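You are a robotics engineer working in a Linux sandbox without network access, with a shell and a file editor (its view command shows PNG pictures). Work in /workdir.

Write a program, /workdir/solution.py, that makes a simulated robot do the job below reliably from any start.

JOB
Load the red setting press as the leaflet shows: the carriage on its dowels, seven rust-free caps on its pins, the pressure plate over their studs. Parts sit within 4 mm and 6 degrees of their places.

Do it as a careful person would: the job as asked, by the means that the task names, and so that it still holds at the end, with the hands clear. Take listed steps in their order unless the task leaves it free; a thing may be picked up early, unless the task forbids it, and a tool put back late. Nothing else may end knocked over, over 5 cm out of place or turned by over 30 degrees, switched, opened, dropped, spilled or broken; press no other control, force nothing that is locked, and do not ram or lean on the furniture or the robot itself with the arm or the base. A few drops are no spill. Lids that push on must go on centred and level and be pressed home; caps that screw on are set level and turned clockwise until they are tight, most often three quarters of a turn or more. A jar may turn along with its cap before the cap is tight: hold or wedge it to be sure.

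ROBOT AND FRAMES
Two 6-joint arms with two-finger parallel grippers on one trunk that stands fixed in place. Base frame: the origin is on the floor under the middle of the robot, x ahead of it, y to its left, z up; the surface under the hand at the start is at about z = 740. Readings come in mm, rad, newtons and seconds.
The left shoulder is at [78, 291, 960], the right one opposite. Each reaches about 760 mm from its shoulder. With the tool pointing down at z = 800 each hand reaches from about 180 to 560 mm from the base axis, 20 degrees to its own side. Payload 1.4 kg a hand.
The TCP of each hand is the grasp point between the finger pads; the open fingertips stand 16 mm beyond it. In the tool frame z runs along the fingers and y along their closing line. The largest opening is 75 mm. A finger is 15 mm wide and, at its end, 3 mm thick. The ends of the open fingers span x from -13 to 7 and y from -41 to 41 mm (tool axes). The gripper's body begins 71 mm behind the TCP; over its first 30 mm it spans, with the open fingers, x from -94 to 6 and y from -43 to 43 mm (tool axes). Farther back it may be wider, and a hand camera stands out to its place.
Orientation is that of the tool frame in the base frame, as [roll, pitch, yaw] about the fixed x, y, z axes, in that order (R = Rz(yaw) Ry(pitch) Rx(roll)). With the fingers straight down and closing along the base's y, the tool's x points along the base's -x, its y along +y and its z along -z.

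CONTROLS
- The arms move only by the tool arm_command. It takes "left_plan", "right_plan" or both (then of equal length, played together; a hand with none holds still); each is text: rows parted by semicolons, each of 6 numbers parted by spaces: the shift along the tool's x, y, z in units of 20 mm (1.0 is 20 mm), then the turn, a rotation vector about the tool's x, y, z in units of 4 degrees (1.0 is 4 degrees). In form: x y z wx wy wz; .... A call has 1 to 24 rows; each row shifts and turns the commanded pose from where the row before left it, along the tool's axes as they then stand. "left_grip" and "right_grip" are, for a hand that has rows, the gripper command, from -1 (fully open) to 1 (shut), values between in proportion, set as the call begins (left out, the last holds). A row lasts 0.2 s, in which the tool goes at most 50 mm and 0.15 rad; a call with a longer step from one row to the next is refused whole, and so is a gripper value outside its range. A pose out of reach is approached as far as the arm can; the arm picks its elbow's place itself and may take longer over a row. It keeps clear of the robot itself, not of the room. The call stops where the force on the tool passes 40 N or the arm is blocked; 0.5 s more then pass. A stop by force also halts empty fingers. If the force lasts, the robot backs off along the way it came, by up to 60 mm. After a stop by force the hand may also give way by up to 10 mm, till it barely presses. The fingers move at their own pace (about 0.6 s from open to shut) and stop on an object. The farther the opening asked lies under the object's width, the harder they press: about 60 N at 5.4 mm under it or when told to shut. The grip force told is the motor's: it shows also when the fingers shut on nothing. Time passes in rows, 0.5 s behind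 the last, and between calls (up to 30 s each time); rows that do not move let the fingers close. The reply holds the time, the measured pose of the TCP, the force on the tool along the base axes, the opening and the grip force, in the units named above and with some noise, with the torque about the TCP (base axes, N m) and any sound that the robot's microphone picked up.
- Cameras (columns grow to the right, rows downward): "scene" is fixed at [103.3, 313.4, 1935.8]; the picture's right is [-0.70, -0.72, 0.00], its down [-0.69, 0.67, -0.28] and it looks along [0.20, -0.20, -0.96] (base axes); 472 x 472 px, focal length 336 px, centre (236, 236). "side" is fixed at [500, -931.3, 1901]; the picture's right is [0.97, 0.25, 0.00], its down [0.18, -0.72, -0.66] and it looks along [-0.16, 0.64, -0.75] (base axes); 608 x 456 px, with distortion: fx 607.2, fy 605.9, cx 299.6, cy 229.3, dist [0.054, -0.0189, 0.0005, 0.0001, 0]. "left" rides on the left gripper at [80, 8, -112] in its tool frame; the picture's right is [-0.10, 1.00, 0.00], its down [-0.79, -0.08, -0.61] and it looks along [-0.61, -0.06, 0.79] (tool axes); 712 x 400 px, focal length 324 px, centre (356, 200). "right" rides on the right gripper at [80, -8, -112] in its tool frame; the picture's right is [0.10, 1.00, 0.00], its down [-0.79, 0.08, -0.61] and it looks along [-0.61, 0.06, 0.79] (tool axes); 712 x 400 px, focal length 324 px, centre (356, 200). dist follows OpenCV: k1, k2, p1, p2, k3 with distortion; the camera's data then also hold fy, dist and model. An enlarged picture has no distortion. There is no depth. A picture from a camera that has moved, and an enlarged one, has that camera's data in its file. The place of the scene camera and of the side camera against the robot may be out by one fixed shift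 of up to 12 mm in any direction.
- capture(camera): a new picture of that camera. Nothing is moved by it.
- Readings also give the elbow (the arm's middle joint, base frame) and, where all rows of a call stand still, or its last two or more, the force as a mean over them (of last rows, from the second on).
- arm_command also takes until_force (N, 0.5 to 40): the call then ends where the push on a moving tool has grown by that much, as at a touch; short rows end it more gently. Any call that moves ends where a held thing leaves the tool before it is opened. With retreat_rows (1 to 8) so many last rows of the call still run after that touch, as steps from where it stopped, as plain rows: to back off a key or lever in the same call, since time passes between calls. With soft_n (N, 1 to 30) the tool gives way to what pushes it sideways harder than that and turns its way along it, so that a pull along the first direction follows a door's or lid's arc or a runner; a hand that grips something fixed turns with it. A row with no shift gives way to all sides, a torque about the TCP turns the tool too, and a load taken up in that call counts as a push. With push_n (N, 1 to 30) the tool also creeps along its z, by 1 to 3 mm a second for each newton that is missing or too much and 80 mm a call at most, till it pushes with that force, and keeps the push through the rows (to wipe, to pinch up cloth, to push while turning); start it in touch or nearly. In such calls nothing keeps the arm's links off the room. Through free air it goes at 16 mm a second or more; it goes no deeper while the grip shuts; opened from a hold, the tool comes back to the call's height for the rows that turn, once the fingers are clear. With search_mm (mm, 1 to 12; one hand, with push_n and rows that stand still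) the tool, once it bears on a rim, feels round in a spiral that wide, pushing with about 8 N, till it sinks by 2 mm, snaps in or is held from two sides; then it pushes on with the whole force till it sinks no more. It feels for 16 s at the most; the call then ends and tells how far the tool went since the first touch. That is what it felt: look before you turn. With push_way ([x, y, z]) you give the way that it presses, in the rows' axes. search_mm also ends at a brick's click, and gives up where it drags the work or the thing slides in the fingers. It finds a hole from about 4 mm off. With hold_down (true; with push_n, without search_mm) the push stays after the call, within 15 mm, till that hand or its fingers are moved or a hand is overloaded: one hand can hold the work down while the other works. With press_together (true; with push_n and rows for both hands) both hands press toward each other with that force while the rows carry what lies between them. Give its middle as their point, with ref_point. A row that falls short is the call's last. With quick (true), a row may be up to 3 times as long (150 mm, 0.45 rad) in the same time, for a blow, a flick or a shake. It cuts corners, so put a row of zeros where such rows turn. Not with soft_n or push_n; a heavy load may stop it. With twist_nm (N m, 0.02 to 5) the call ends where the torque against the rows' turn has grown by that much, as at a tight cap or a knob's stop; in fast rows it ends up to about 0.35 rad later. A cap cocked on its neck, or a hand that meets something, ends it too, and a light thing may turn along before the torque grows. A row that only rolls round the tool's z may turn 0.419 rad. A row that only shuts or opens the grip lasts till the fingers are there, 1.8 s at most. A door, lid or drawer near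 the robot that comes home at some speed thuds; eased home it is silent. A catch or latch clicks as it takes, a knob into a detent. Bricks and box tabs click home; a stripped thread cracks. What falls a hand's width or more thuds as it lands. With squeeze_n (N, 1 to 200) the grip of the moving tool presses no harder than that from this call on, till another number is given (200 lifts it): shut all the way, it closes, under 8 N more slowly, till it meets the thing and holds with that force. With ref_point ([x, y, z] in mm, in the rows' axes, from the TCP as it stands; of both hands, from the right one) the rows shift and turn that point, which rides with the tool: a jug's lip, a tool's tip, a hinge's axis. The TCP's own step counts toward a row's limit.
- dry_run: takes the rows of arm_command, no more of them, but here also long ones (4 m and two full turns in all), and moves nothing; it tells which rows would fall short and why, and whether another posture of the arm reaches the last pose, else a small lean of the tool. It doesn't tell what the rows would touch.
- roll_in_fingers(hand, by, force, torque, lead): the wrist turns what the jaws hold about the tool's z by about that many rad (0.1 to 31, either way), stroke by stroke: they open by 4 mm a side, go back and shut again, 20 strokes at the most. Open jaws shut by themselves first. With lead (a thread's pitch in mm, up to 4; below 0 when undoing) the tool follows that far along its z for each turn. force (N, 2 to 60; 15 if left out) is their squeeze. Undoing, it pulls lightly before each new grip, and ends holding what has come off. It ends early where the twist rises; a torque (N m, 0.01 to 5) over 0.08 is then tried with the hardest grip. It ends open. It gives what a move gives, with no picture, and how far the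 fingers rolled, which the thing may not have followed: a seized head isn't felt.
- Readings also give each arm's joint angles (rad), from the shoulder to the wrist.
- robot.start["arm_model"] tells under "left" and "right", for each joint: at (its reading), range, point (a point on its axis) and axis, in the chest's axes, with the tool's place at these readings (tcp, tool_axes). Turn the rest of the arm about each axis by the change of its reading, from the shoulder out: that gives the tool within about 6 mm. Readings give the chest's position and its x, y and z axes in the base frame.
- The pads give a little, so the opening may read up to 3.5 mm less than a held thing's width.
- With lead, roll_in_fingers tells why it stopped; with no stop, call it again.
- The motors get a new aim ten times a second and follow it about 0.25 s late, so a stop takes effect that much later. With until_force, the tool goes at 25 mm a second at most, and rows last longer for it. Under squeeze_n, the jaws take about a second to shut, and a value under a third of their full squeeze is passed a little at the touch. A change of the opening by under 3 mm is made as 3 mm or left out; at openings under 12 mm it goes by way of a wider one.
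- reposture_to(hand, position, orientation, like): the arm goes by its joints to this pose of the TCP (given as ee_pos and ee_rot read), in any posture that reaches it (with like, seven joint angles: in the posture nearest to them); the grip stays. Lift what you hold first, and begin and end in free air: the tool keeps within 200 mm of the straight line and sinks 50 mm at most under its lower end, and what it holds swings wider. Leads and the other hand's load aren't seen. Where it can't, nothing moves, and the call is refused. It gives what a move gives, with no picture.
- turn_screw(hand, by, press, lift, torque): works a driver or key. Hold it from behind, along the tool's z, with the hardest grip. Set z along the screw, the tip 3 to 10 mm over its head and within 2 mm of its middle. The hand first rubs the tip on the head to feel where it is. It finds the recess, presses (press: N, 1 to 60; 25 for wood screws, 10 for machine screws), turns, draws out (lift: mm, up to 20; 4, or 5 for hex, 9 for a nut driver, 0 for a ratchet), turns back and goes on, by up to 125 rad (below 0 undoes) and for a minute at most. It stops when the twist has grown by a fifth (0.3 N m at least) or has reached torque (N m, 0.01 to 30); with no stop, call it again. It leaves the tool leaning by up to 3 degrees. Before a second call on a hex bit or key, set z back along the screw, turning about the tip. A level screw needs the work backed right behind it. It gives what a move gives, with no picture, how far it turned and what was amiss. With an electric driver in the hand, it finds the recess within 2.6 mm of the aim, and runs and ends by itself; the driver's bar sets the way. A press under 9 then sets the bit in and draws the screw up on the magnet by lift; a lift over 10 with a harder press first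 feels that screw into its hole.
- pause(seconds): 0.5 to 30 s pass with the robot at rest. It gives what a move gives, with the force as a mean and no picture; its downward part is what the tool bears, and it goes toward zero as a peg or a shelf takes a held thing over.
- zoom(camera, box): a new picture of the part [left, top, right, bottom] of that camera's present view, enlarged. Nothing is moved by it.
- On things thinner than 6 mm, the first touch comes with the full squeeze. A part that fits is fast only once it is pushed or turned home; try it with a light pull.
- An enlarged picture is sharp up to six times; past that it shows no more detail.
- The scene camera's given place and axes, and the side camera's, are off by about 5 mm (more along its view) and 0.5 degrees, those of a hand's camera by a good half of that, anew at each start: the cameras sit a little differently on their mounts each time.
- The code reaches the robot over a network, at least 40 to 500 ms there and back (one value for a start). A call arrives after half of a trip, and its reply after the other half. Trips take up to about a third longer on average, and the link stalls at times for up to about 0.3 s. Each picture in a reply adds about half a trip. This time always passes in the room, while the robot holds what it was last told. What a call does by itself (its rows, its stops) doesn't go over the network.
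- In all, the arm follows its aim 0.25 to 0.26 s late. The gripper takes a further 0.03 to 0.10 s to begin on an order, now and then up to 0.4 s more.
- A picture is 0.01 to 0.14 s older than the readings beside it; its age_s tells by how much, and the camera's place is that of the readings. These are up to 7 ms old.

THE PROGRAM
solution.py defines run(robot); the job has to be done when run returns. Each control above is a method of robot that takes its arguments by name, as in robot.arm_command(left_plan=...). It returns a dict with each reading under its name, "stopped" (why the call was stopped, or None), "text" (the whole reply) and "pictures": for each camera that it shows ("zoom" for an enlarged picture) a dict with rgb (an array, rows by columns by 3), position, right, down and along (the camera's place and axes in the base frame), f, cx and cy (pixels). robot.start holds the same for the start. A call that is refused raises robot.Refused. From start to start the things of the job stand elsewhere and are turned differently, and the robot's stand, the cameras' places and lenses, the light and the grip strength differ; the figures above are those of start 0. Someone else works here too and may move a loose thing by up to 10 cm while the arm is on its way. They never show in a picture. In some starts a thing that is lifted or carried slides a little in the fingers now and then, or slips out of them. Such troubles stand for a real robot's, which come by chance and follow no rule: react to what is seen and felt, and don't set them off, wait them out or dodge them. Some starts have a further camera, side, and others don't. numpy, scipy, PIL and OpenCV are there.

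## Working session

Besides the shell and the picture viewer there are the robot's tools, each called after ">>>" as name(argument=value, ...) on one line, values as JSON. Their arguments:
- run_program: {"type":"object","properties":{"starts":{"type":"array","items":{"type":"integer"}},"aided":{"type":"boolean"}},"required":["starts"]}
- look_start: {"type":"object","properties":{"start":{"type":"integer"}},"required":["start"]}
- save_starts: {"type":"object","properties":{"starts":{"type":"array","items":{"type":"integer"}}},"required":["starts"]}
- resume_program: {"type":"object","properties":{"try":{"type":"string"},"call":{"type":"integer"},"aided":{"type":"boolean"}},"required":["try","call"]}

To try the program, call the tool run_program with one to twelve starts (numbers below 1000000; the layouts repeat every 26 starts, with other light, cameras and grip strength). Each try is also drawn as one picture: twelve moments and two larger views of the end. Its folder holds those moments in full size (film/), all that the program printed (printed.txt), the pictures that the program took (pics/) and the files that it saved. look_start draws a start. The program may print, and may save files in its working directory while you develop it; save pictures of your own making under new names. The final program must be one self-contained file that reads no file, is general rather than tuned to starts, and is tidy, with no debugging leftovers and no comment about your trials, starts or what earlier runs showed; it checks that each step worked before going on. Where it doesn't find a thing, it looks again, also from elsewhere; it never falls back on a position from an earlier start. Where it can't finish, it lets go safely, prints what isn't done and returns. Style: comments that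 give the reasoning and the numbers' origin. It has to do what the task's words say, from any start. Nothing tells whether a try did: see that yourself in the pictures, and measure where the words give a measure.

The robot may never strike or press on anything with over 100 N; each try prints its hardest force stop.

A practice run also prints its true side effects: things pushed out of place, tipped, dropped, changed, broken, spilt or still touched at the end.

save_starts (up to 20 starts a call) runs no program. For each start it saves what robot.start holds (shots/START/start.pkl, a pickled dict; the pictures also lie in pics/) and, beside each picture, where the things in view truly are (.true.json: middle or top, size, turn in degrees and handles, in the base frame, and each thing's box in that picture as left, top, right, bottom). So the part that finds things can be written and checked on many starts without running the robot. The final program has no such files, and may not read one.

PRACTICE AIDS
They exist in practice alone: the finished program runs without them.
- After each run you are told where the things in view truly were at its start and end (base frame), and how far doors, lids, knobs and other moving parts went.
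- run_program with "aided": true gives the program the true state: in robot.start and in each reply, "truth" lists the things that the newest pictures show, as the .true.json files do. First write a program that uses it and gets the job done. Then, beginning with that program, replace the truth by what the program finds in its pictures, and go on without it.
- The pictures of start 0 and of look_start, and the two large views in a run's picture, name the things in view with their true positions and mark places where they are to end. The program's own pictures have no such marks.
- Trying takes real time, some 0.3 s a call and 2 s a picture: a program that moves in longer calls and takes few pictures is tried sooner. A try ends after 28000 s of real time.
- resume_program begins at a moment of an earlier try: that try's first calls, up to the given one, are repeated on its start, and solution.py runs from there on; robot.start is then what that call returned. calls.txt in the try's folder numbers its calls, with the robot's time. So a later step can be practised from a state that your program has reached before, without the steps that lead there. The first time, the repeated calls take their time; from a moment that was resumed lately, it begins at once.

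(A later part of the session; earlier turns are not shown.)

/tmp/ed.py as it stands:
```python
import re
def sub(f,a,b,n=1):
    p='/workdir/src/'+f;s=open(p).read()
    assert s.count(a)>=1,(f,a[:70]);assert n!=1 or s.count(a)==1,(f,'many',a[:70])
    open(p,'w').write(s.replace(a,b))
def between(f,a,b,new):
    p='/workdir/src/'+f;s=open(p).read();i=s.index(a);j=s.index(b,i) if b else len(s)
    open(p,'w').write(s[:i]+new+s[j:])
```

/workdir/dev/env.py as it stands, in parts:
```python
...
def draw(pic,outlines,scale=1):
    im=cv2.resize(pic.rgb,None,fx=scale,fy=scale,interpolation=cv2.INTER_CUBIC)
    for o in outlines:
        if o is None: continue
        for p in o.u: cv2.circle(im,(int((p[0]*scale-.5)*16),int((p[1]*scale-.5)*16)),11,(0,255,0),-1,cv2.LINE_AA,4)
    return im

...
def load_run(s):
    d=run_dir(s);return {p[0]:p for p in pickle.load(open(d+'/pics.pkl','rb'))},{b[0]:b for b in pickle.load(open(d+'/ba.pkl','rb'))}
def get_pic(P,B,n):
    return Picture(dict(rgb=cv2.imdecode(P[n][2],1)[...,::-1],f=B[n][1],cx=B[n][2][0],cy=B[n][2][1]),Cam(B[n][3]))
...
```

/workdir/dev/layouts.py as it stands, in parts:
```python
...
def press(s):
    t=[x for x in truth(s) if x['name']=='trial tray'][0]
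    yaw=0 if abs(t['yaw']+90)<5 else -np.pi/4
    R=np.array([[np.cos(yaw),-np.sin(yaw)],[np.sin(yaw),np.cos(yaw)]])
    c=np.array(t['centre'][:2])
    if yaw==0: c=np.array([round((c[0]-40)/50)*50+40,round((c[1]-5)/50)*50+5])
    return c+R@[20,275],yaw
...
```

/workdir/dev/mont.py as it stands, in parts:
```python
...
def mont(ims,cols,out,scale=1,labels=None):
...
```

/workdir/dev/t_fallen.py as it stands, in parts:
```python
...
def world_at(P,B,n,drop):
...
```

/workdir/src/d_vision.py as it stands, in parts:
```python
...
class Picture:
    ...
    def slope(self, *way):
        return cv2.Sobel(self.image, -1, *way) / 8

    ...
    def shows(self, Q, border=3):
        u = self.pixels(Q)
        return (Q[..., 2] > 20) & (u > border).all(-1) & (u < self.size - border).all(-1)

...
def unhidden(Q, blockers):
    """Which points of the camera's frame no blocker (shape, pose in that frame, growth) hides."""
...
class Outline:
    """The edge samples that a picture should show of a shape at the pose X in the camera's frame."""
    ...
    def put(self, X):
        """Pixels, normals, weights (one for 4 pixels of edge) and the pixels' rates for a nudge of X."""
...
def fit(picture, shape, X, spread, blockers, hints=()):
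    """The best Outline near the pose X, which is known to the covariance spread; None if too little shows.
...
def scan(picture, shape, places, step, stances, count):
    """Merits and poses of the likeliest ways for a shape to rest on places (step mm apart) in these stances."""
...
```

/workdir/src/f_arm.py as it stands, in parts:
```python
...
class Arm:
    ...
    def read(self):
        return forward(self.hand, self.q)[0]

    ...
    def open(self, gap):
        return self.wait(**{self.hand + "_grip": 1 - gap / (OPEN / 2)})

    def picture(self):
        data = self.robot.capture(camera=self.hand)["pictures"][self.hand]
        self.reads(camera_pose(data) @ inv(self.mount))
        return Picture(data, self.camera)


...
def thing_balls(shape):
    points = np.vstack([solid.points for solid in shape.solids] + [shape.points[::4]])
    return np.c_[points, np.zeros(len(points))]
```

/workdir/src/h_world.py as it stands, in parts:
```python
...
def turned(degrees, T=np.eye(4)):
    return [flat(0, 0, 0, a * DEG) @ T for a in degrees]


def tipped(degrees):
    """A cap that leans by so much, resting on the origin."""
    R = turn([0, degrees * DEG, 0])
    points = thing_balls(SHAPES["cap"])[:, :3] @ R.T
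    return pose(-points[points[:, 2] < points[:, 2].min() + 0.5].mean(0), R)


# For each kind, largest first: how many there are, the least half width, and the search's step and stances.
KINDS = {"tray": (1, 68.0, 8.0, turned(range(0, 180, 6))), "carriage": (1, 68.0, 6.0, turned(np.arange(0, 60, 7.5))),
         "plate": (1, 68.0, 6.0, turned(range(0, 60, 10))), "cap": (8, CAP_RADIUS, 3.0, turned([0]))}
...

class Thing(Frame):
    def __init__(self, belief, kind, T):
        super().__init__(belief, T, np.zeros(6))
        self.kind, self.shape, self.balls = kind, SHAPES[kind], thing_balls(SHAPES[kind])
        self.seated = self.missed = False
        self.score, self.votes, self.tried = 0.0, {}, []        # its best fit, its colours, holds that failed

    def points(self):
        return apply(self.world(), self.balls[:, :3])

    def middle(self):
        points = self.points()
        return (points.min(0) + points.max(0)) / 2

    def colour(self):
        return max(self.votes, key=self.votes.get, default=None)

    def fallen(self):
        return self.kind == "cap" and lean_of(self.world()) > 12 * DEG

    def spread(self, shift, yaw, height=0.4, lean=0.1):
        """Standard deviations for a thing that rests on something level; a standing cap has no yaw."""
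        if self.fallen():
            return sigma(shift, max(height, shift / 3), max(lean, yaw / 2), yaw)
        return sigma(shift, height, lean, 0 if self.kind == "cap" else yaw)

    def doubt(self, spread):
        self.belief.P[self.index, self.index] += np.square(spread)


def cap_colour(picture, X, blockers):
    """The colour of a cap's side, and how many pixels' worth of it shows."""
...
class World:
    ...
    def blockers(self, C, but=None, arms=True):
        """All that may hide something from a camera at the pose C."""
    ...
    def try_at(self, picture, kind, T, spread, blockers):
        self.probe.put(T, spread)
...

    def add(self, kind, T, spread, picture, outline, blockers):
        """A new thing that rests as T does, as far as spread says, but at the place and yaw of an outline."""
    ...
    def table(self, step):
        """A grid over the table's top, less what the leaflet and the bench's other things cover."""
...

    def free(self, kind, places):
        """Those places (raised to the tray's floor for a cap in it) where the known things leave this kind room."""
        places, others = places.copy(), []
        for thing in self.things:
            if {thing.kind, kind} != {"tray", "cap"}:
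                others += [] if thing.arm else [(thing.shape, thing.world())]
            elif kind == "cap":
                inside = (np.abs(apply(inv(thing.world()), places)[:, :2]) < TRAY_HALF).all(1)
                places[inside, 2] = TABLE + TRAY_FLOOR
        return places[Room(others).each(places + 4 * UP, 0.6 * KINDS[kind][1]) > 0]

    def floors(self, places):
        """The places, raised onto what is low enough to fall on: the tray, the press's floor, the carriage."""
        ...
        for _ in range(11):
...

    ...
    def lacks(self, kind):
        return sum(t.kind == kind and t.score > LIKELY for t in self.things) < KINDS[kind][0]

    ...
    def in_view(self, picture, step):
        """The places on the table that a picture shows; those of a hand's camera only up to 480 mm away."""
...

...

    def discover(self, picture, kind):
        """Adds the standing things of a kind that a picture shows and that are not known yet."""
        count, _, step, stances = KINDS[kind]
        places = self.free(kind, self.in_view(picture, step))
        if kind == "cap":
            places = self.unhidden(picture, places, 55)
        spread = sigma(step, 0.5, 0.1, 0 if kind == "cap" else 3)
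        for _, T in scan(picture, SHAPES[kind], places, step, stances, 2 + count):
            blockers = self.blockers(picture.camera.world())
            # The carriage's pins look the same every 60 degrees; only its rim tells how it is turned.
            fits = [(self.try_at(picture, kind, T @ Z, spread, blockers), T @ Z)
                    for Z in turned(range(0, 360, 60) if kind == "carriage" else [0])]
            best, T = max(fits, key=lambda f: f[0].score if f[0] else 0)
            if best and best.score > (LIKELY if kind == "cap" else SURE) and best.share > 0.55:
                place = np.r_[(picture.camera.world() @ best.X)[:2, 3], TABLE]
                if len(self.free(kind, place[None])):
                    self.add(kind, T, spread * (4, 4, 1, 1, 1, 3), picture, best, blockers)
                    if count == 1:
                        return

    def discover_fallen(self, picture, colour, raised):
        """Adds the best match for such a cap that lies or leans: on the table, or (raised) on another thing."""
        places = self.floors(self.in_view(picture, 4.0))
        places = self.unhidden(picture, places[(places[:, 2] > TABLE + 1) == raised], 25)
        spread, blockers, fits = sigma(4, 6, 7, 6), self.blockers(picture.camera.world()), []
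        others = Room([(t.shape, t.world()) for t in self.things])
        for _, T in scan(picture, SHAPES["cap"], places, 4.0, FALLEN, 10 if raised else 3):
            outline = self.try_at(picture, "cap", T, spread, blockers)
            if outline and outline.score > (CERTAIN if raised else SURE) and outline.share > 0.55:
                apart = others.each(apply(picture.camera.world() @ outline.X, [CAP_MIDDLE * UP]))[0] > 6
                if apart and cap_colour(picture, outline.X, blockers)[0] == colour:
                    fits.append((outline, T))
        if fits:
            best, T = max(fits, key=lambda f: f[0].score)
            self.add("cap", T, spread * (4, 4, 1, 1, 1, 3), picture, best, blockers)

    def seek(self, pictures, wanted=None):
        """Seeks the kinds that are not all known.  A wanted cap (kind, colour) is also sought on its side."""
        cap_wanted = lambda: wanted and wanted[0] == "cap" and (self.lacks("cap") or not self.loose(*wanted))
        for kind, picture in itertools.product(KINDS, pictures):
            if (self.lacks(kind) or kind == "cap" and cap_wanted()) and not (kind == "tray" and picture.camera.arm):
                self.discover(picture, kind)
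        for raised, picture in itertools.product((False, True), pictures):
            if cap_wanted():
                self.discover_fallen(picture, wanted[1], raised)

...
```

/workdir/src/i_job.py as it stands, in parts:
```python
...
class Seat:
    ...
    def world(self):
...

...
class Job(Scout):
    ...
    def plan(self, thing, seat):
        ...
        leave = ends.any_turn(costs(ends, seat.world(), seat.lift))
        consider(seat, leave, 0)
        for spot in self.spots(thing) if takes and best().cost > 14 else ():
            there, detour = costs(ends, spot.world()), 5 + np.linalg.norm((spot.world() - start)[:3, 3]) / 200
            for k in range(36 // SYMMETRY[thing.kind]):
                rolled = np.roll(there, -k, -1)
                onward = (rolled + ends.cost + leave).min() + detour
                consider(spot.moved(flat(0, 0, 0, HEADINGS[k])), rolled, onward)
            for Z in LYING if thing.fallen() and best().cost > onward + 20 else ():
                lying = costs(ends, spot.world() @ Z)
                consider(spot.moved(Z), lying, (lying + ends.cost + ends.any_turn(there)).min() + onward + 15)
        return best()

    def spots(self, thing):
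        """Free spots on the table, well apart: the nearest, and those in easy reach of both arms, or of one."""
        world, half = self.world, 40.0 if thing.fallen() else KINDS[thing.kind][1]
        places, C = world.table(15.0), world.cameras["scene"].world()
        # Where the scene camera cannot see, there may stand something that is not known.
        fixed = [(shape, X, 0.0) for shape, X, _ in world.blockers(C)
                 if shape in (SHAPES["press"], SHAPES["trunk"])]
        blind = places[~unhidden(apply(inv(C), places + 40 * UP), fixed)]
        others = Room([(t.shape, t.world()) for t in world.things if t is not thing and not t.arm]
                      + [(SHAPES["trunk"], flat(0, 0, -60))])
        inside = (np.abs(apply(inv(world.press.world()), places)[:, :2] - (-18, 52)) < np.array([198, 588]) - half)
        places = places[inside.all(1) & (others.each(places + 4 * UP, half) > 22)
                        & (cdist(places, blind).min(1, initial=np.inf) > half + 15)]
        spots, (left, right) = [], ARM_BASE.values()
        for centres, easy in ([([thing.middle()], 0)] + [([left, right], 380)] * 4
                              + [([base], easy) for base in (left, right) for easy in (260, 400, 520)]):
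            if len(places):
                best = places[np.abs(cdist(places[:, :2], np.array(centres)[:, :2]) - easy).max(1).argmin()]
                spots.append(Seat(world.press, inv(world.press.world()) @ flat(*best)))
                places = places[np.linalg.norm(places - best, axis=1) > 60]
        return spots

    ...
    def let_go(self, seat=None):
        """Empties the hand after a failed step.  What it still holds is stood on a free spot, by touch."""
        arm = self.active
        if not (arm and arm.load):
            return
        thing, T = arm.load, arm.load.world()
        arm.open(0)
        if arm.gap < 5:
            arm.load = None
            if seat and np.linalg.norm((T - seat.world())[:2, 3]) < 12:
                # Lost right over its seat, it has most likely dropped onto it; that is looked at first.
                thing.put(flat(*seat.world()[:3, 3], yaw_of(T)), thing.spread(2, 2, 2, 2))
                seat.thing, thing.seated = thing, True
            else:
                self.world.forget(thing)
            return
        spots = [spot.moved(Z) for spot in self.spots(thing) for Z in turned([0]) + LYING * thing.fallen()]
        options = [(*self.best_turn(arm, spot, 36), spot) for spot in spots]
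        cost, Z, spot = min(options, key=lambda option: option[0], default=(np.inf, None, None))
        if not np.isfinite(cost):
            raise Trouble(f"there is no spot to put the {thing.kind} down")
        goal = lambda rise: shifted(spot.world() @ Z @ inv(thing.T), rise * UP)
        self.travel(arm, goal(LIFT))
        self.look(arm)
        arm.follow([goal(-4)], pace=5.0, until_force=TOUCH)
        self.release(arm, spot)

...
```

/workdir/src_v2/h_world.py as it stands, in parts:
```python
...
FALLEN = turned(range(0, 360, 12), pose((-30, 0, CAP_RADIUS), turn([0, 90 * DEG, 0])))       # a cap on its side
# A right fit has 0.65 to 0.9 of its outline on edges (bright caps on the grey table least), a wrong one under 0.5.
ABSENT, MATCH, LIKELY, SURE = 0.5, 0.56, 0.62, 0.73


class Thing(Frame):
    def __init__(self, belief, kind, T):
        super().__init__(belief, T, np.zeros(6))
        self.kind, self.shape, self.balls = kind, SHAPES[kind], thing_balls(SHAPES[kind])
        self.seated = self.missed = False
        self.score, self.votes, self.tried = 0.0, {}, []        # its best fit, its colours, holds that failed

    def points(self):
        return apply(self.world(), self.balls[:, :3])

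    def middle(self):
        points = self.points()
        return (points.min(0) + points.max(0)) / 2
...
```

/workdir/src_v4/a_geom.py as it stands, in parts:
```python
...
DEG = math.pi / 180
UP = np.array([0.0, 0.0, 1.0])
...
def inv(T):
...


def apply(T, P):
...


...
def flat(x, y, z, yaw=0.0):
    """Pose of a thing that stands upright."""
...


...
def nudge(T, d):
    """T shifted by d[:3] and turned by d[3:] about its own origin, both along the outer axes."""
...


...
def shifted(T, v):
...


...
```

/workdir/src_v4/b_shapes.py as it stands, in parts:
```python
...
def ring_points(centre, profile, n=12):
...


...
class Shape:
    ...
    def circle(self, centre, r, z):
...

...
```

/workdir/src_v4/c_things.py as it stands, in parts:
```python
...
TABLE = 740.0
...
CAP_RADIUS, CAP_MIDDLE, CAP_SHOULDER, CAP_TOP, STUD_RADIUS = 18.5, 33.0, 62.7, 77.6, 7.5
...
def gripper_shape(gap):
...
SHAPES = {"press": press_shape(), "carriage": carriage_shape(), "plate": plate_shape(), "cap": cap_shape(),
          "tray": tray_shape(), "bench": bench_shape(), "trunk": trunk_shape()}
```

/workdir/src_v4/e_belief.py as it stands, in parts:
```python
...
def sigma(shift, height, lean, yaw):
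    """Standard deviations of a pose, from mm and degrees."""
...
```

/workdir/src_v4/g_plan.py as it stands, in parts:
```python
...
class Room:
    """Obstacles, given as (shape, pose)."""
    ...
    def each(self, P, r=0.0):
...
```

View /tmp/a.png

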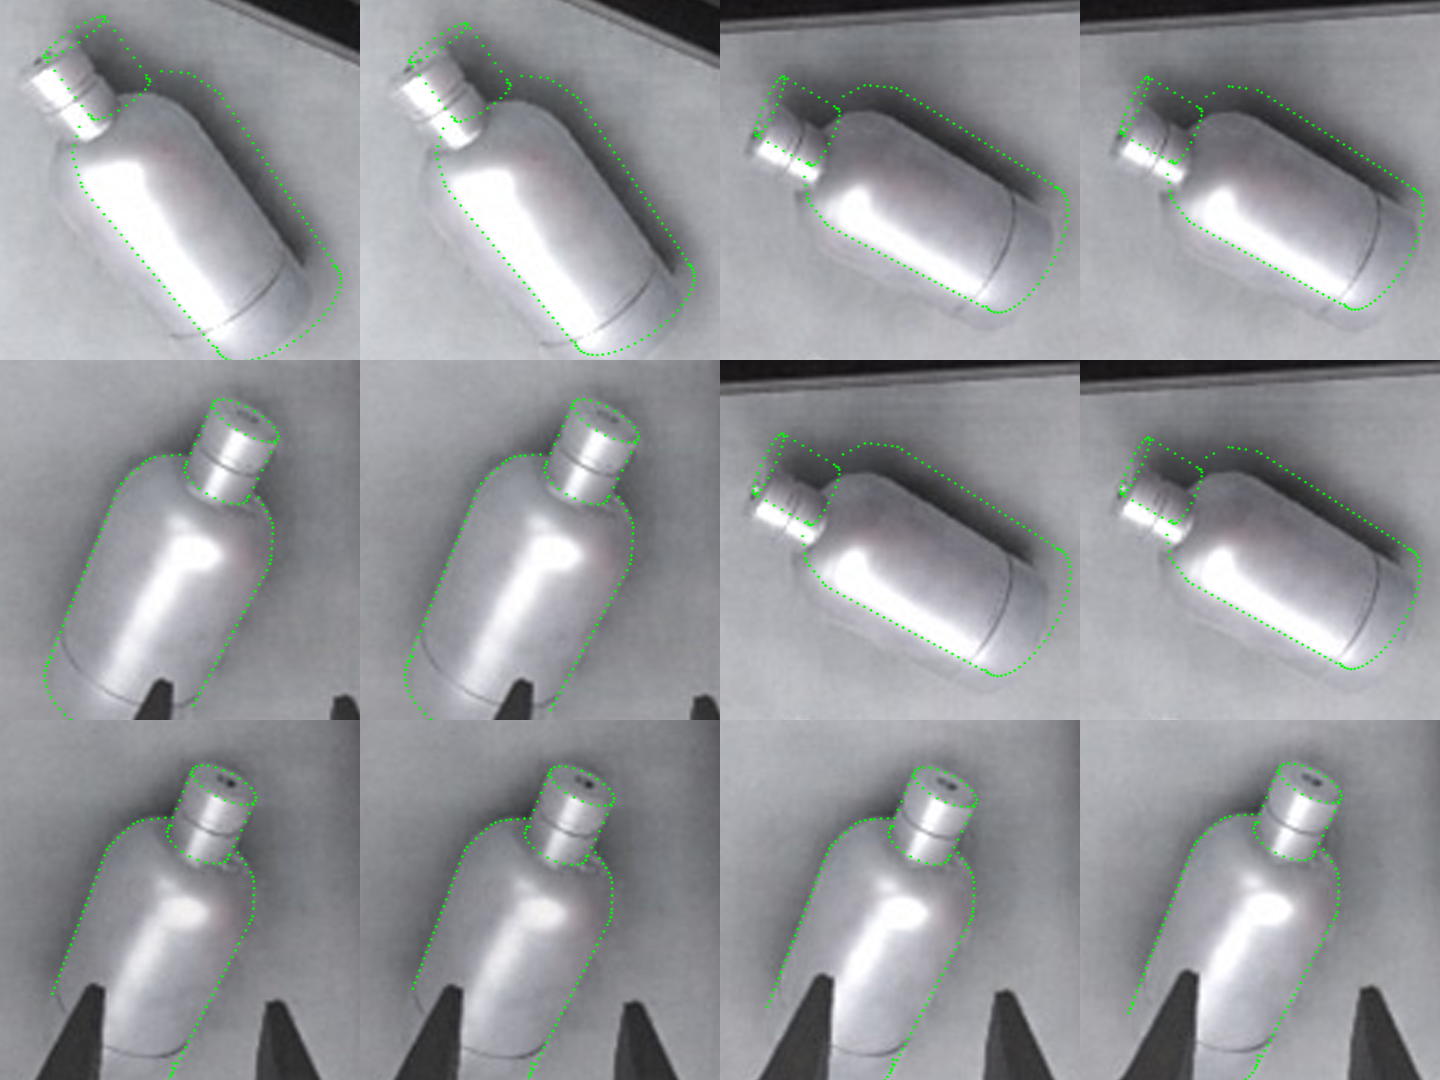

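```bash
cd /workdir; cat > /tmp/v.py <<'E'
exec(open('/workdir/dev/t_fallen.py').read().split("if __name__")[0])
import copy
G=copy.deepcopy(SHAPES['cap']);G.circle((0,0),18.5,13.2)
G2=copy.deepcopy(SHAPES['cap']);G2.circle((0,0),18.5,14.3);G2.circle((0,0),18.5,12.5)
P,B=load_run(297);ims=[];C0=SHAPES['cap']
for n in (84,129,147,242,245):
    w,pic,hand=world_at(P,B,n,0);C=pic.camera.world();bl=w.blockers(C)
    for sh in (C0,G,G2):
      SHAPES['cap']=sh;r=[]
      for d in range(-14,9,2):
        T=w.press.world()@flat(-77,-407,0,140*DEG)@shifted(tipped(90),(-7,d,0))
        o=w.try_at(pic,'cap',T,sigma(1.5,.5,.3,2),bl);r.append(o)
      print(n,[round(o.score,2) for o in r])
      o=max(r,key=lambda o:o.score)
      c=(o.u.mean(0)*3).astype(int);im=np.pad(draw(pic,[o],3),((200,200),(200,200),(0,0)));ims.append(im[c[1]+50:c[1]+350,c[0]+20:c[0]+380])
mont(ims[:9],3,'/tmp/a.png',1)
E
python3 /tmp/v.py
```

```text
84 [0.49, 0.48, 0.49, 0.52, 0.54, 0.54, 0.47, 0.46, 0.45, 0.46, 0.47, 0.47]
84 [0.48, 0.47, 0.48, 0.48, 0.52, 0.52, 0.45, 0.45, 0.43, 0.45, 0.42, 0.42]
84 [0.47, 0.46, 0.47, 0.51, 0.5, 0.5, 0.52, 0.5, 0.4, 0.42, 0.68, 0.4]
129 [0.44, 0.51, 0.53, 0.51, 0.52, 0.54, 0.54, 0.43, 0.72, 0.56, 0.47, 0.48]
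129 [0.46, 0.45, 0.52, 0.52, 0.54, 0.55, 0.54, 0.54, 0.71, 0.69, 0.59, 0.46]
129 [0.44, 0.51, 0.52, 0.53, 0.53, 0.53, 0.53, 0.53, 0.56, 0.74, 0.42, 0.42]
147 [0.5, 0.55, 0.55, 0.55, 0.54, 0.51, 0.44, 0.68, 0.67, 0.48, 0.47, 0.47]
147 [0.51, 0.55, 0.56, 0.55, 0.55, 0.51, 0.52, 0.66, 0.66, 0.66, 0.67, 0.67]
147 [0.52, 0.55, 0.55, 0.54, 0.52, 0.51, 0.52, 0.71, 0.7, 0.7, 0.7, 0.4]
242 [0.46, 0.5, 0.48, 0.5, 0.49, 0.5, 0.45, 0.49, 0.48, 0.48, 0.47, 0.44]
242 [0.44, 0.45, 0.46, 0.47, 0.44, 0.45, 0.46, 0.44, 0.41, 0.42, 0.42, 0.43]
242 [0.45, 0.42, 0.43, 0.43, 0.43, 0.42, 0.43, 0.38, 0.39, 0.4, 0.39, 0.41]
245 [0.44, 0.42, 0.42, 0.42, 0.44, 0.43, 0.42, 0.5, 0.49, 0.49, 0.49, 0.49]
245 [0.42, 0.41, 0.43, 0.43, 0.43, 0.42, 0.41, 0.41, 0.47, 0.45, 0.45, 0.44]
245 [0.4, 0.4, 0.42, 0.4, 0.41, 0.41, 0.41, 0.43, 0.43, 0.42, 0.43, 0.42]
```

View /tmp/a.png

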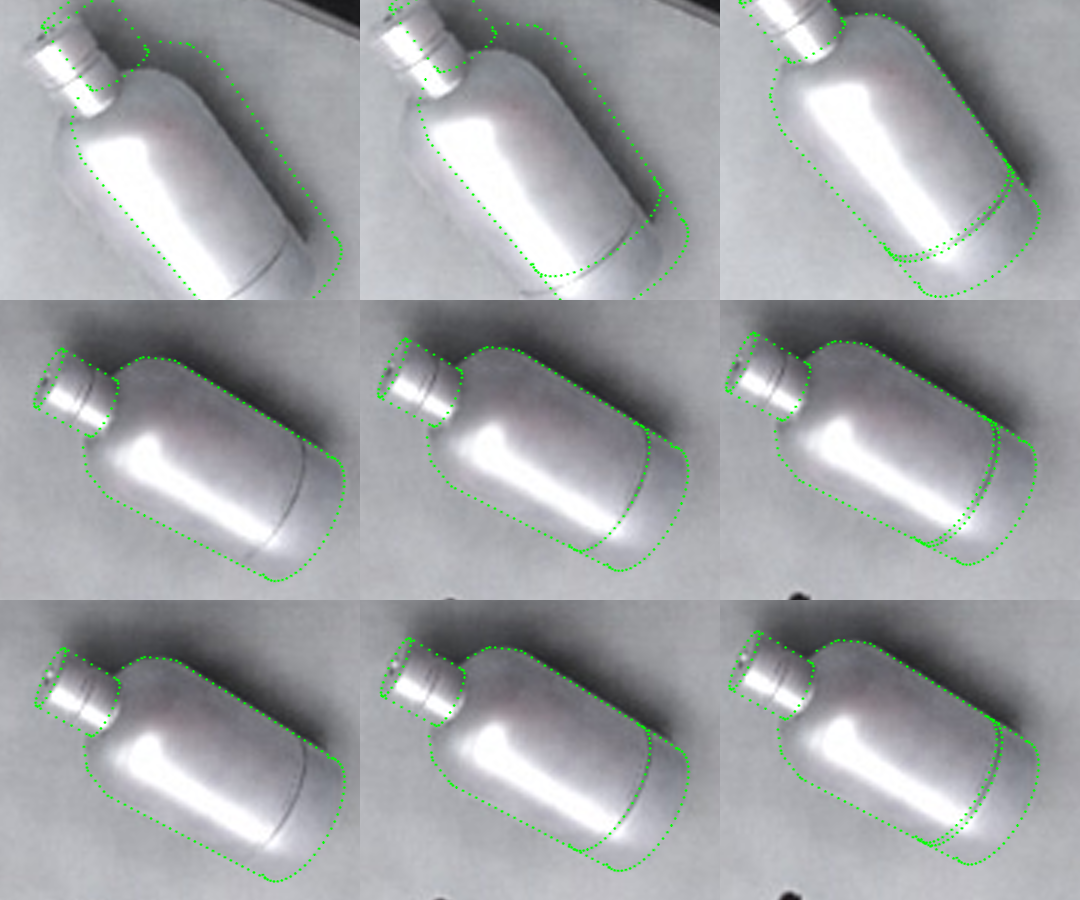

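```bash
cd /workdir; cat > dev/t_thin.py <<'E'
exec(open('/workdir/dev/t_fallen.py').read().split("if __name__")[0])
old=Picture.edge_strength
def make(mix,cap):
  def thin(self,u,normals,blur):
    if not self._maps:
        x,y=self.slope(1,0),self.slope(0,1);ang=np.arange(8)*math.pi/8
        g=np.array([((x*math.cos(a)+y*math.sin(a))**2).mean(2) for a in ang])
        step=lambda m,a:cv2.warpAffine(m,np.array([[1,0,math.cos(a)],[0,1,math.sin(a)]]),m.shape[::-1])
        ridge=np.array([(m>=step(m,a))&(m>step(m,a+math.pi)) for m,a in zip(g,ang)])
        g=255*g/(g+2*self.faint**2)
        self._maps[0]=(np.maximum(g-np.roll(g,4,0),0)*(ridge+mix*~ridge)).astype(np.uint8)
    if blur not in self._maps:
        self._maps[blur]=np.array([np.pad(cv2.convertScaleAbs(cv2.GaussianBlur(m.astype(np.float32),(0,0),blur),alpha=cap*blur),1) for m in self._maps[0]])
    way=np.round(np.arctan2(normals[:,1],normals[:,0])*8/math.pi).astype(int)%8
    v=np.clip(u+1,0,self.size+1).astype(np.int32)
    return self._maps[blur][way,v[...,1],v[...,0]]
  return thin
V={'old':old,'thin1':make(0,1.),'thin3':make(0,3.),'thin5':make(0,5.)}
if __name__=='__main__':
  res={};rng=np.random.default_rng(0)
  for s in sys.argv[1:]:
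    P,B=load_run(s)
    for n,b in list(B.items())[:140:3]:
        xs=[x for x in b[4] if x[5]>.62]
        if not xs: continue
        pics={k:get_pic(P,B,n) for k in V};view=inv(b[3]);axes=np.kron(np.eye(2),b[3][:3,:3])
        for x in xs:
            if x[0]=='tray' or (x[1] in('olive','rusty','blue') or x[0]=='press') and rng.random()<.6: continue
            W=b[3]@x[4]
            bl=[(SHAPES[k],view@T,1.0) for k,T in b[6] if k!=x[0] or np.linalg.norm((T-W)[:3,3])>12]+[(gripper_shape(round(g)),view@T,2.5) for h,T,g in b[5]]
            if Outline(pics['old'],SHAPES[x[0]],x[4],bl).share<.3: continue
            for nm,sp in (('n',sigma(3,2,1,2)),('w',sigma(7,7,5,5))):
                d=rng.normal(size=6)*sp*.8;X=view@nudge(W,d);S=axes.T@np.diag(sp**2)@axes
                for k,f in V.items():
                    Picture.edge_strength=f;o=fit(pics[k],SHAPES[x[0]],X,S,bl)
                    res.setdefault((x[1] or x[0],nm),{}).setdefault(k,[]).append(bool(o and o.score>x[5]-.04))
  for k,v in sorted(res.items()): print(k,len(v['old']),{a:round(np.mean(b),2) for a,b in v.items()})
E
export OMP_NUM_THREADS=1; time (python3 dev/t_thin.py 297 284 266 > /tmp/p1.txt 2>&1 & python3 dev/t_thin.py 263 277 276 > /tmp/p2.txt 2>&1; wait); cat /tmp/p1.txt; echo; cat /tmp/p2.txt
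```

```text
('blue', 'n') 22 {'old': np.float64(0.95), 'thin1': np.float64(0.91), 'thin3': np.float64(0.91), 'thin5': np.float64(0.91)}
('blue', 'w') 22 {'old': np.float64(0.95), 'thin1': np.float64(0.95), 'thin3': np.float64(0.95), 'thin5': np.float64(0.95)}
('bright', 'n') 88 {'old': np.float64(0.99), 'thin1': np.float64(0.98), 'thin3': np.float64(0.98), 'thin5': np.float64(0.98)}
('bright', 'w') 88 {'old': np.float64(0.78), 'thin1': np.float64(0.81), 'thin3': np.float64(0.81), 'thin5': np.float64(0.83)}
('carriage', 'n') 42 {'old': np.float64(1.0), 'thin1': np.float64(1.0), 'thin3': np.float64(1.0), 'thin5': np.float64(1.0)}
('carriage', 'w') 42 {'old': np.float64(0.95), 'thin1': np.float64(0.95), 'thin3': np.float64(0.9), 'thin5': np.float64(0.86)}
('olive', 'n') 61 {'old': np.float64(0.93), 'thin1': np.float64(0.92), 'thin3': np.float64(0.93), 'thin5': np.float64(0.93)}
('olive', 'w') 61 {'old': np.float64(0.82), 'thin1': np.float64(0.82), 'thin3': np.float64(0.8), 'thin5': np.float64(0.79)}
('plate', 'n') 26 {'old': np.float64(1.0), 'thin1': np.float64(1.0), 'thin3': np.float64(1.0), 'thin5': np.float64(1.0)}
('plate', 'w') 26 {'old': np.float64(0.85), 'thin1': np.float64(0.77), 'thin3': np.float64(0.77), 'thin5': np.float64(0.77)}
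('press', 'n') 29 {'old': np.float64(1.0), 'thin1': np.float64(1.0), 'thin3': np.float64(1.0), 'thin5': np.float64(1.0)}
('press', 'w') 29 {'old': np.float64(0.79), 'thin1': np.float64(0.72), 'thin3': np.float64(0.83), 'thin5': np.float64(0.83)}
('rusty', 'n') 11 {'old': np.float64(0.82), 'thin1': np.float64(0.82), 'thin3': np.float64(0.82), 'thin5': np.float64(0.82)}
('rusty', 'w') 11 {'old': np.float64(0.73), 'thin1': np.float64(0.73), 'thin3': np.float64(0.73), 'thin5': np.float64(0.73)}

('blue', 'n') 23 {'old': np.float64(1.0), 'thin1': np.float64(1.0), 'thin3': np.float64(1.0), 'thin5': np.float64(1.0)}
('blue', 'w') 23 {'old': np.float64(0.78), 'thin1': np.float64(0.74), 'thin3': np.float64(0.74), 'thin5': np.float64(0.78)}
('bright', 'n') 82 {'old': np.float64(0.95), 'thin1': np.float64(0.95), 'thin3': np.float64(0.95), 'thin5': np.float64(0.95)}
('bright', 'w') 82 {'old': np.float64(0.7), 'thin1': np.float64(0.7), 'thin3': np.float64(0.73), 'thin5': np.float64(0.77)}
('carriage', 'n') 36 {'old': np.float64(1.0), 'thin1': np.float64(1.0), 'thin3': np.float64(1.0), 'thin5': np.float64(1.0)}
('carriage', 'w') 36 {'old': np.float64(0.89), 'thin1': np.float64(0.89), 'thin3': np.float64(0.92), 'thin5': np.float64(0.86)}
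('olive', 'n') 48 {'old': np.float64(0.98), 'thin1': np.float64(0.96), 'thin3': np.float64(0.96), 'thin5': np.float64(0.96)}
('olive', 'w') 48 {'old': np.float64(0.73), 'thin1': np.float64(0.77), 'thin3': np.float64(0.77), 'thin5': np.float64(0.73)}
('plate', 'n') 23 {'old': np.float64(1.0), 'thin1': np.float64(1.0), 'thin3': np.float64(1.0), 'thin5': np.float64(1.0)}
('plate', 'w') 23 {'old': np.float64(0.96), 'thin1': np.float64(0.87), 'thin3': np.float64(0.96), 'thin5': np.float64(0.91)}
('press', 'n') 16 {'old': np.float64(0.94), 'thin1': np.float64(0.94), 'thin3': np.float64(0.94), 'thin5': np.float64(0.94)}
('press', 'w') 16 {'old': np.float64(0.62), 'thin1': np.float64(0.62), 'thin3': np.float64(0.81), 'thin5': np.float64(0.81)}
('rusty', 'n') 9 {'old': np.float64(0.89), 'thin1': np.float64(0.89), 'thin3': np.float64(0.89), 'thin5': np.float64(0.89)}
('rusty', 'w') 9 {'old': np.float64(1.0), 'thin1': np.float64(1.0), 'thin3': np.float64(1.0), 'thin5': np.float64(1.0)}
real	4m41.503s
user	8m38.303s
sys	0m3.922s
```

```bash
cd /workdir; cat > /tmp/v.py <<'E'
exec(open('/workdir/dev/t_thin.py').read().split("V={'old'")[0].replace('''exec(open('/workdir/dev/t_fallen.py').read().split("if __name__")[0])''','')if 0 else open('/workdir/dev/t_fallen.py').read().split("if __name__")[0])
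src=open('/workdir/dev/t_thin.py').read();exec(src[src.index('old=Pic'):src.index("if __name__=='__main__':\n  res")])
ST=turned(range(0,360,12),tipped(90));P,B=load_run(297)
for n in eval(sys.argv[1]):
  out=[]
  for k,f in V.items():
    if k=='thin1': continue
    Picture.edge_strength=f
    w,pic,hand=world_at(P,B,n,0);C=pic.camera.world();places=w.table(4.)
    Q=apply(inv(C),places);places=places[pic.shows(Q,0)&(Q[:,2]<(480 if hand else np.inf))]
    oth=Room([(t.shape,t.world()) for t in w.things]);places=places[oth.each(places+15*UP)>10]
    bl=w.blockers(C);places=places[unhidden(apply(inv(C),places+25*UP),bl)]
    r=[(w.try_at(pic,'cap',T,sigma(4,.5,.3,6),bl),i) for i,(m,T) in enumerate(scan(pic,SHAPES['cap'],places,4.,ST,4))]
    o,i=max([x for x in r if x[0]],key=lambda x:x[0].score);X=inv(w.press.world())@C@o.X
    out.append(f"{k} #{i} {o.score:.2f}/{o.share:.1f} {apply(X,CAP_MIDDLE*UP)[:2].round()}")
  print(n,' | '.join(out),flush=True)
E
export OMP_NUM_THREADS=1; (python3 /tmp/v.py "[84,126,128,129,146,147,164]" > /tmp/p1.txt 2>&1 & python3 /tmp/v.py "[165,168,242,243,244,245,246]" > /tmp/p2.txt 2>&1; wait); cat /tmp/p1.txt /tmp/p2.txt
```

```text
84 old #0 0.53/1.0 [ -78. -400.] | thin3 #0 0.66/1.0 [ -82. -408.] | thin5 #0 0.66/1.0 [ -82. -408.]
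126 old #0 0.82/1.0 [ -77. -407.] | thin3 #0 0.82/1.0 [ -77. -407.] | thin5 #0 0.82/1.0 [ -77. -407.]
128 old #3 0.42/0.5 [ -27. -194.] | thin3 #1 0.72/0.9 [ -77. -408.] | thin5 #1 0.72/0.9 [ -77. -408.]
129 old #0 0.56/1.0 [ -78. -401.] | thin3 #0 0.73/1.0 [ -81. -406.] | thin5 #0 0.73/1.0 [ -81. -406.]
146 old #1 0.66/0.3 [  81. -197.] | thin3 #1 0.73/0.9 [ -77. -407.] | thin5 #1 0.73/0.9 [ -77. -407.]
147 old #0 0.56/1.0 [ -76. -397.] | thin3 #0 0.68/1.0 [ -81. -405.] | thin5 #2 0.69/0.3 [-100. -555.]
164 old #2 0.71/0.9 [ -77. -407.] | thin3 #0 0.70/0.9 [ -77. -407.] | thin5 #0 0.70/0.9 [ -77. -407.]
165 old #0 0.50/1.0 [ -81. -405.] | thin3 #3 0.75/1.0 [ -77. -408.] | thin5 #1 0.75/1.0 [ -77. -407.]
168 old #0 0.57/0.8 [ -72. -411.] | thin3 #1 0.75/0.9 [ -75. -409.] | thin5 #1 0.75/0.9 [ -75. -409.]
242 old #0 0.57/1.0 [ -75. -399.] | thin3 #0 0.66/1.0 [ -78. -407.] | thin5 #0 0.66/1.0 [ -78. -407.]
243 old #0 0.66/0.9 [ -75. -410.] | thin3 #0 0.66/0.9 [ -75. -410.] | thin5 #0 0.66/0.9 [ -75. -410.]
244 old #2 0.73/0.9 [ -74. -410.] | thin3 #0 0.73/0.9 [ -74. -410.] | thin5 #0 0.73/0.9 [ -74. -410.]
245 old #0 0.57/1.0 [ -74. -401.] | thin3 #0 0.68/1.0 [ -78. -407.] | thin5 #0 0.68/1.0 [ -78. -407.]
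246 old #0 0.72/0.9 [ -74. -410.] | thin3 #0 0.72/0.9 [ -74. -410.] | thin5 #0 0.72/0.9 [ -74. -410.]
```

```bash
cd /workdir; cat dev/t_press.py | head -30; cat > dev/t_disc.py <<'E'
exec(open('/workdir/dev/t_fallen.py').read().split("if __name__")[0])
src=open('/workdir/dev/t_thin.py').read();exec(src[src.index('old=Pic'):src.index("if __name__=='__main__':\n  res")])
res={}
for s in sys.argv[1:]:
  P,B=load_run(s);last=None
  first=min(n for n in B if P[n][1]!='fixed');ref=B[first+4][6]
  for n in list(range(2,first,2))+list(range(first,first+5)):
    for k in ('old','thin3'):
        Picture.edge_strength=V[k]
        w,pic,hand=world_at(P,B,n,0)
        if hand: pic.camera.arm=type('A',(),{'tool':lambda s:np.eye(4),'twists':lambda s:np.zeros((6,len(w.belief.P)))})()
        else: pic.camera.put(pic.camera.T,sigma(2,3,.1,.1))
        w.things=[w.press];w.seek([pic]);now=[T for kk,T in B[n][6] if kk=='press'][0];fix=inv([T for kk,T in ref if kk=='press'][0])
        for t in w.things[1:]:
            X=inv(now)@t.world();ok=any(kk==t.kind and np.linalg.norm((fix@T-X)[:2,3])<10 for kk,T in ref)
            key=('hand' if hand else 'fixed',t.colour() or t.kind,ok);res.setdefault(key,{'old':0,'thin3':0})[k]+=1
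            if not ok: print(s,n,k,t.kind,t.colour(),round(t.score,2),X[:2,3])
for k,v in sorted(res.items()): print(k,v)
E
export OMP_NUM_THREADS=1; time (python3 dev/t_disc.py 297 284 267 > /tmp/p1.txt 2>&1 & python3 dev/t_disc.py 263 277 276 > /tmp/p2.txt 2>&1; wait); cat /tmp/p1.txt; echo; cat /tmp/p2.txt
```

```text
exec(open('/workdir/dev/env.py').read())
# the press from whole start pictures (arms in the way), all cameras
for s in map(int,sys.argv[1:]):
    class R: start=pickle.load(open(f'/workdir/shots/{s}/start.pkl','rb'))
    out=[];b,yaw=press(s)
    for name,d in R.start['pictures'].items():
        w=World(R);cam=w.cameras.get(name) or w.arms[HANDS.index(name)].camera;t0=time.time()
        ok=w.find_press(Picture(d,cam))
        out.append(f"{name}:"+(f"{np.linalg.norm(w.press.T[:2,3]-b):.0f}mm/{(yaw_of(w.press.T)-yaw)/DEG:.0f}/{w.press.score:.2f}" if ok else '-')+f" {time.time()-t0:.0f}s")
    print(s,*out,flush=True)
297 16 old tray None 0.75 [ -91.78 -279.57]
297 16 thin3 tray None 0.75 [ -91.63 -279.9 ]
297 18 old tray None 0.73 [ -75.41 -277.43]
297 39 old cap olive 0.62 [-192.8   -82.09]
284 12 old cap bright 0.63 [202.32 246.38]
284 12 thin3 cap bright 0.63 [202.34 246.39]
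267 2 old cap bright 0.69 [-128.62  298.12]
267 2 thin3 cap bright 0.7 [-128.6   298.16]
267 6 old carriage None 0.88 [-115.09  337.82]
267 6 thin3 carriage None 0.88 [-115.09  337.82]
267 10 old tray None 0.85 [ -14.41 -278.68]
267 10 thin3 tray None 0.88 [ -14.35 -278.61]
267 12 old carriage None 0.87 [-115.31  339.1 ]
267 12 thin3 carriage None 0.87 [-115.32  339.09]
267 19 old carriage None 0.86 [-116.57  342.02]
267 19 thin3 carriage None 0.86 [-116.58  342.09]
267 20 old carriage None 0.86 [-116.51  341.89]
267 20 thin3 carriage None 0.86 [-116.52  341.87]
('fixed', 'blue', True) {'old': 12, 'thin3': 12}
('fixed', 'bright', False) {'old': 2, 'thin3': 2}
('fixed', 'bright', True) {'old': 27, 'thin3': 27}
('fixed', 'carriage', False) {'old': 2, 'thin3': 2}
('fixed', 'carriage', True) {'old': 6, 'thin3': 6}
('fixed', 'olive', True) {'old': 32, 'thin3': 32}
('fixed', 'plate', True) {'old': 6, 'thin3': 6}
('fixed', 'rusty', True) {'old': 13, 'thin3': 13}
('fixed', 'tray', False) {'old': 3, 'thin3': 2}
('fixed', 'tray', True) {'old': 3, 'thin3': 3}
('hand', 'bright', True) {'old': 6, 'thin3': 6}
('hand', 'carriage', False) {'old': 2, 'thin3': 2}
('hand', 'carriage', True) {'old': 9, 'thin3': 8}
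('hand', 'olive', False) {'old': 1, 'thin3': 0}
('hand', 'olive', True) {'old': 6, 'thin3': 6}
('hand', 'plate', True) {'old': 4, 'thin3': 4}

277 10 thin3 cap bright 0.64 [-105.69  287.15]
('fixed', 'blue', True) {'old': 5, 'thin3': 5}
('fixed', 'bright', False) {'old': 0, 'thin3': 1}
('fixed', 'bright', True) {'old': 18, 'thin3': 18}
('fixed', 'carriage', True) {'old': 6, 'thin3': 6}
('fixed', 'olive', True) {'old': 13, 'thin3': 13}
('fixed', 'plate', True) {'old': 8, 'thin3': 8}
('fixed', 'rusty', True) {'old': 8, 'thin3': 9}
('fixed', 'tray', True) {'old': 5, 'thin3': 4}
('hand', 'bright', True) {'old': 2, 'thin3': 2}
('hand', 'carriage', True) {'old': 10, 'thin3': 9}
('hand', 'olive', True) {'old': 5, 'thin3': 5}
('hand', 'plate', True) {'old': 9, 'thin3': 9}
real	9m0.947s
user	16m43.668s
sys	0m2.406s
```

```bash
cd /workdir; python3 - <<'E'
exec(open('/workdir/dev/ed.py').read())
between('d_vision.py','''            x, y = self.slope(1, 0), self.slope(0, 1)
''','''        way = np.round(np.arctan2''','''            x, y, ways = self.slope(1, 0), self.slope(0, 1), ring_points((0, 0), [(1, 0)], 16)[:8, :2]
            g = np.array([((x * c + y * s) ** 2).mean(2) for c, s in ways])
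            # Only a slope's crest counts, or a soft shadow would outweigh the thin outline of a bright cap.
            beside = lambda m, way: cv2.warpAffine(m, np.c_[np.eye(2), way], m.shape[::-1])
            crest = np.array([(m >= beside(m, way)) & (m > beside(m, -way)) for m, way in zip(g, ways)])
            g = 255 * g / (g + 2 * self.faint ** 2)
            # Texture, which is strong both ways, cancels.
            self._maps[0] = (crest * np.maximum(g - np.roll(g, 4, 0), 0)).astype(np.uint8)
        if blur not in self._maps:
            blurred = [cv2.GaussianBlur(m.astype(np.float32), (0, 0), blur) for m in self._maps[0]]
            self._maps[blur] = np.array([np.pad(cv2.convertScaleAbs(m, alpha=3 * blur), 1) for m in blurred])
''')
E
cat > /tmp/v.py <<'E'
exec(open('/workdir/dev/t_fallen.py').read().split("if __name__")[0])
for s in sys.argv[1:]:
  P,B=load_run(s);first=min(n for n in B if P[n][1]!='fixed')
  for n in range(2,first):
    w,pic,hand=world_at(P,B,n,0);pic.camera.put(pic.camera.T,sigma(2,3,.1,.1));w.things=[w.press]
    count,_,step,st=KINDS['tray'];pl=w.free('tray',w.in_view(pic,step));out=[]
    for m,T in scan(pic,SHAPES['tray'],pl,step,st,3):
        o=w.try_at(pic,'tray',T,sigma(step,.5,.1,3),w.blockers(pic.camera.world()))
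        if o and o.score>.68: out.append(f"{o.score:.2f}/{o.share:.2f} {(inv(w.press.T)@pic.camera.T@o.X)[:2,3].round()}")
    if out: print(s,n,*out)
E
export OMP_NUM_THREADS=1; (python3 /tmp/v.py 293 241 267 > /tmp/p1.txt 2>&1 & python3 /tmp/v.py 277 297 290 > /tmp/p2.txt 2>&1; wait); cat /tmp/p1.txt /tmp/p2.txt
```

```text
293 14 0.82/0.43 [ -15. -278.]
293 17 0.84/0.34 [ -26. -279.]
293 28 0.76/0.08 [ 163. -315.]
293 30 0.79/0.08 [ 163. -315.]
293 31 0.81/0.08 [ 162. -317.]
241 8 0.79/0.18 [ 338. -226.]
241 11 0.70/0.81 [-155.  447.]
241 17 0.74/0.41 [-146. -278.]
241 34 0.74/0.15 [ -58. -486.]
267 4 0.77/0.44 [-153. -278.] 0.75/0.44 [-153. -277.]
267 8 0.83/0.55 [ -16. -279.]
267 9 0.80/0.65 [ -14. -278.] 0.81/0.65 [ -14. -279.]
267 10 0.88/0.70 [ -14. -279.] 0.75/0.56 [  -7. -279.]
277 6 0.77/0.48 [ -15. -279.] 0.71/0.49 [ -89. -278.]
277 7 0.86/0.46 [  -9. -279.]
297 12 0.85/0.54 [ -18. -283.] 0.84/0.54 [ -19. -282.]
297 13 0.85/0.54 [ -20. -282.] 0.76/1.00 [ -91. -279.] 0.83/0.54 [ -20. -283.]
297 15 0.84/0.55 [ -19. -282.] 0.86/0.54 [ -19. -282.]
297 16 0.83/0.53 [ -20. -282.] 0.75/1.00 [ -91. -280.] 0.84/0.52 [ -21. -282.]
297 19 0.74/0.98 [ -69. -282.] 0.92/0.49 [  -7. -281.] 0.91/0.51 [ -21. -281.]
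297 20 0.92/0.57 [ -22. -279.] 0.78/0.67 [ -75. -278.] 0.91/0.57 [ -22. -279.]
297 23 0.92/0.67 [ -22. -281.] 0.89/0.67 [ -21. -281.] 0.75/0.67 [ -74. -278.]
297 24 0.91/0.67 [ -23. -279.] 0.91/0.67 [ -23. -278.] 0.79/0.67 [ -75. -278.]
297 25 0.90/0.67 [ -22. -279.] 0.89/0.67 [ -22. -279.] 0.80/0.67 [ -75. -278.]
297 28 0.93/0.47 [ -21. -281.]
297 29 0.87/0.59 [ -22. -279.] 0.87/0.59 [ -22. -279.]
297 30 0.90/0.99 [ -21. -280.] 0.90/0.93 [ -21. -280.] 0.79/0.53 [ -92. -279.]
297 35 0.91/0.42 [ -17. -279.] 0.77/0.72 [  44. -221.] 0.75/0.73 [  44. -221.]
290 14 0.89/0.67 [ -16. -278.] 0.90/0.67 [ -17. -278.]
290 15 0.71/0.63 [ -91. -279.] 0.87/0.45 [ -16. -278.]
```

```bash
cd /workdir; python3 - <<'E'
exec(open('/workdir/dev/ed.py').read())
between('h_world.py','# For each kind, largest first','class Thing(Frame):','''# A right fit has 0.65 to 0.9 of its outline on edges (bright caps on the grey table least), a wrong one under 0.5.
# The tray's ribs, though, can pass for nearly 0.8 of the tray's rim, or of a cap that is free to lie in any way.
ABSENT, MATCH, LIKELY, SURE, CERTAIN = 0.5, 0.56, 0.62, 0.73, 0.8
# How many there are of a kind, its least half width, the search's step and stances, and the score that finds one.
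Kind = collections.namedtuple("Kind", "count half step stances score")
KINDS = {"tray": Kind(1, 68.0, 8.0, turned(range(0, 180, 6)), CERTAIN),
         "carriage": Kind(1, 68.0, 6.0, turned(np.arange(0, 60, 7.5)), SURE),
         "plate": Kind(1, 68.0, 6.0, turned(range(0, 60, 10)), SURE),
         "cap": Kind(8, CAP_RADIUS, 3.0, turned([0]), LIKELY)}
# A cap that has slipped out may come to lie on the table, or to rest in any way on or against something.
LYING = turned(range(0, 360, 10), tipped(90))
PROPPED = turned([0]) + [T for lean, step in ((22, 45), (45, 24), (68, 15), (90, 12), (110, 15))
                         for T in turned(range(0, 360, step), tipped(lean))]


''')
between('h_world.py','    def discover(self, picture, kind):','    def seek(','''    def discover(self, picture, kind):
        """Adds the standing things of a kind that a picture shows and that are not known yet."""
        count, _, step, stances, least = KINDS[kind]
        places = self.free(kind, self.in_view(picture, step))
        if kind == "cap":
            places = self.unhidden(picture, places, 55)
        spread = sigma(step, 0.5, 0.1, 0 if kind == "cap" else 3)
        for _, T in scan(picture, SHAPES[kind], places, step, stances, 2 + count):
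            blockers = self.blockers(picture.camera.world())
            # The carriage's pins look the same every 60 degrees; only its rim tells how it is turned.
            fits = [(self.try_at(picture, kind, T @ Z, spread, blockers), T @ Z)
                    for Z in turned(range(0, 360, 60) if kind == "carriage" else [0])]
            best, T = max(fits, key=lambda f: f[0].score if f[0] else 0)
            if best and best.score > least and best.share > (0.4 if kind == "tray" else 0.55):
                place = np.r_[(picture.camera.world() @ best.X)[:2, 3], TABLE]
                if len(self.free(kind, place[None])):
                    self.add(kind, T, spread * (4, 4, 1, 1, 1, 3), picture, best, blockers)
                    if count == 1:
                        return

    def discover_fallen(self, picture, colour, rest):
        """Adds the best match for such a cap that rests "lying" on the table, "leaning" on something, or "raised"."""
        C, others = picture.camera.world(), Room([(t.shape, t.world()) for t in self.things if not t.arm])
        places = self.floors(self.in_view(picture, 4.0))
        places = self.unhidden(picture, places[(places[:, 2] > TABLE + 1) == (rest == "raised")], 25)
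        stances, spread, tries, least = {"lying": (LYING, sigma(4, 0.5, 0.3, 6), 4, LIKELY),
                                         "leaning": (PROPPED, sigma(4, 6, 7, 6), 3, SURE),
                                         "raised": (PROPPED, sigma(4, 6, 7, 6), 10, CERTAIN)}[rest]
        blockers, fits = self.blockers(C), []
        for _, T in scan(picture, SHAPES["cap"], places, 4.0, stances, tries):
            outline = self.try_at(picture, "cap", T, spread, blockers)
            if outline and outline.score > least and outline.share > 0.55:
                apart = others.each(apply(C @ outline.X, [CAP_MIDDLE * UP]))[0] > 6
                touches = others.each(apply(C @ outline.X, thing_balls(SHAPES["cap"])[:, :3])).min() < 5
                if apart and (touches or rest == "lying") and cap_colour(picture, outline.X, blockers)[0] == colour:
                    fits.append((outline, T))
        if fits:
            best, T = max(fits, key=lambda f: f[0].score)
            self.add("cap", T, spread * (4, 4, 1, 1, 1, 3), picture, best, blockers)

''')
sub('h_world.py','''        for raised, picture in itertools.product((False, True), pictures):
            if cap_wanted():
                self.discover_fallen(picture, wanted[1], raised)''','''        for rest, picture in itertools.product(("lying", "leaning", "raised"), pictures):
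            if cap_wanted():
                self.discover_fallen(picture, wanted[1], rest)''')
sub('h_world.py','0.6 * KINDS[kind][1]','0.6 * KINDS[kind].half')
sub('h_world.py','< KINDS[kind][0]','< KINDS[kind].count')
sub('i_job.py','KINDS[thing.kind][1]','KINDS[thing.kind].half')
sub('i_job.py','for Z in LYING if thing','for Z in LYING[::3] if thing')
sub('i_job.py','turned([0]) + LYING * thing.fallen()','turned([0]) + LYING[::3] * thing.fallen()')
sub('h_world.py','''    def seek(self, pictures, wanted=None):
        """Seeks the kinds that are not all known.  A wanted''','''    def seek(self, pictures, wanted=None):
        """Seeks the kinds that are not all known, largest first.  A wanted''')
E
grep -n "Seeks the kinds" -A6 src/h_world.py; grep -n "FALLEN" src/*.py; awk 'length>120{print FILENAME": "FNR": "length}' src/*.py
```

```text
291:        """Seeks the kinds that are not all known, largest first.  A wanted cap (kind, colour) is also sought on its side."""
292-        cap_wanted = lambda: wanted and wanted[0] == "cap" and (self.lacks("cap") or not self.loose(*wanted))
293-        for kind, picture in itertools.product(KINDS, pictures):
294-            if (self.lacks(kind) or kind == "cap" and cap_wanted()) and not (kind == "tray" and picture.camera.arm):
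295-                self.discover(picture, kind)
296-        for rest, picture in itertools.product(("lying", "leaning", "raised"), pictures):
297-            if cap_wanted():
src/h_world.py: 291: 125
```

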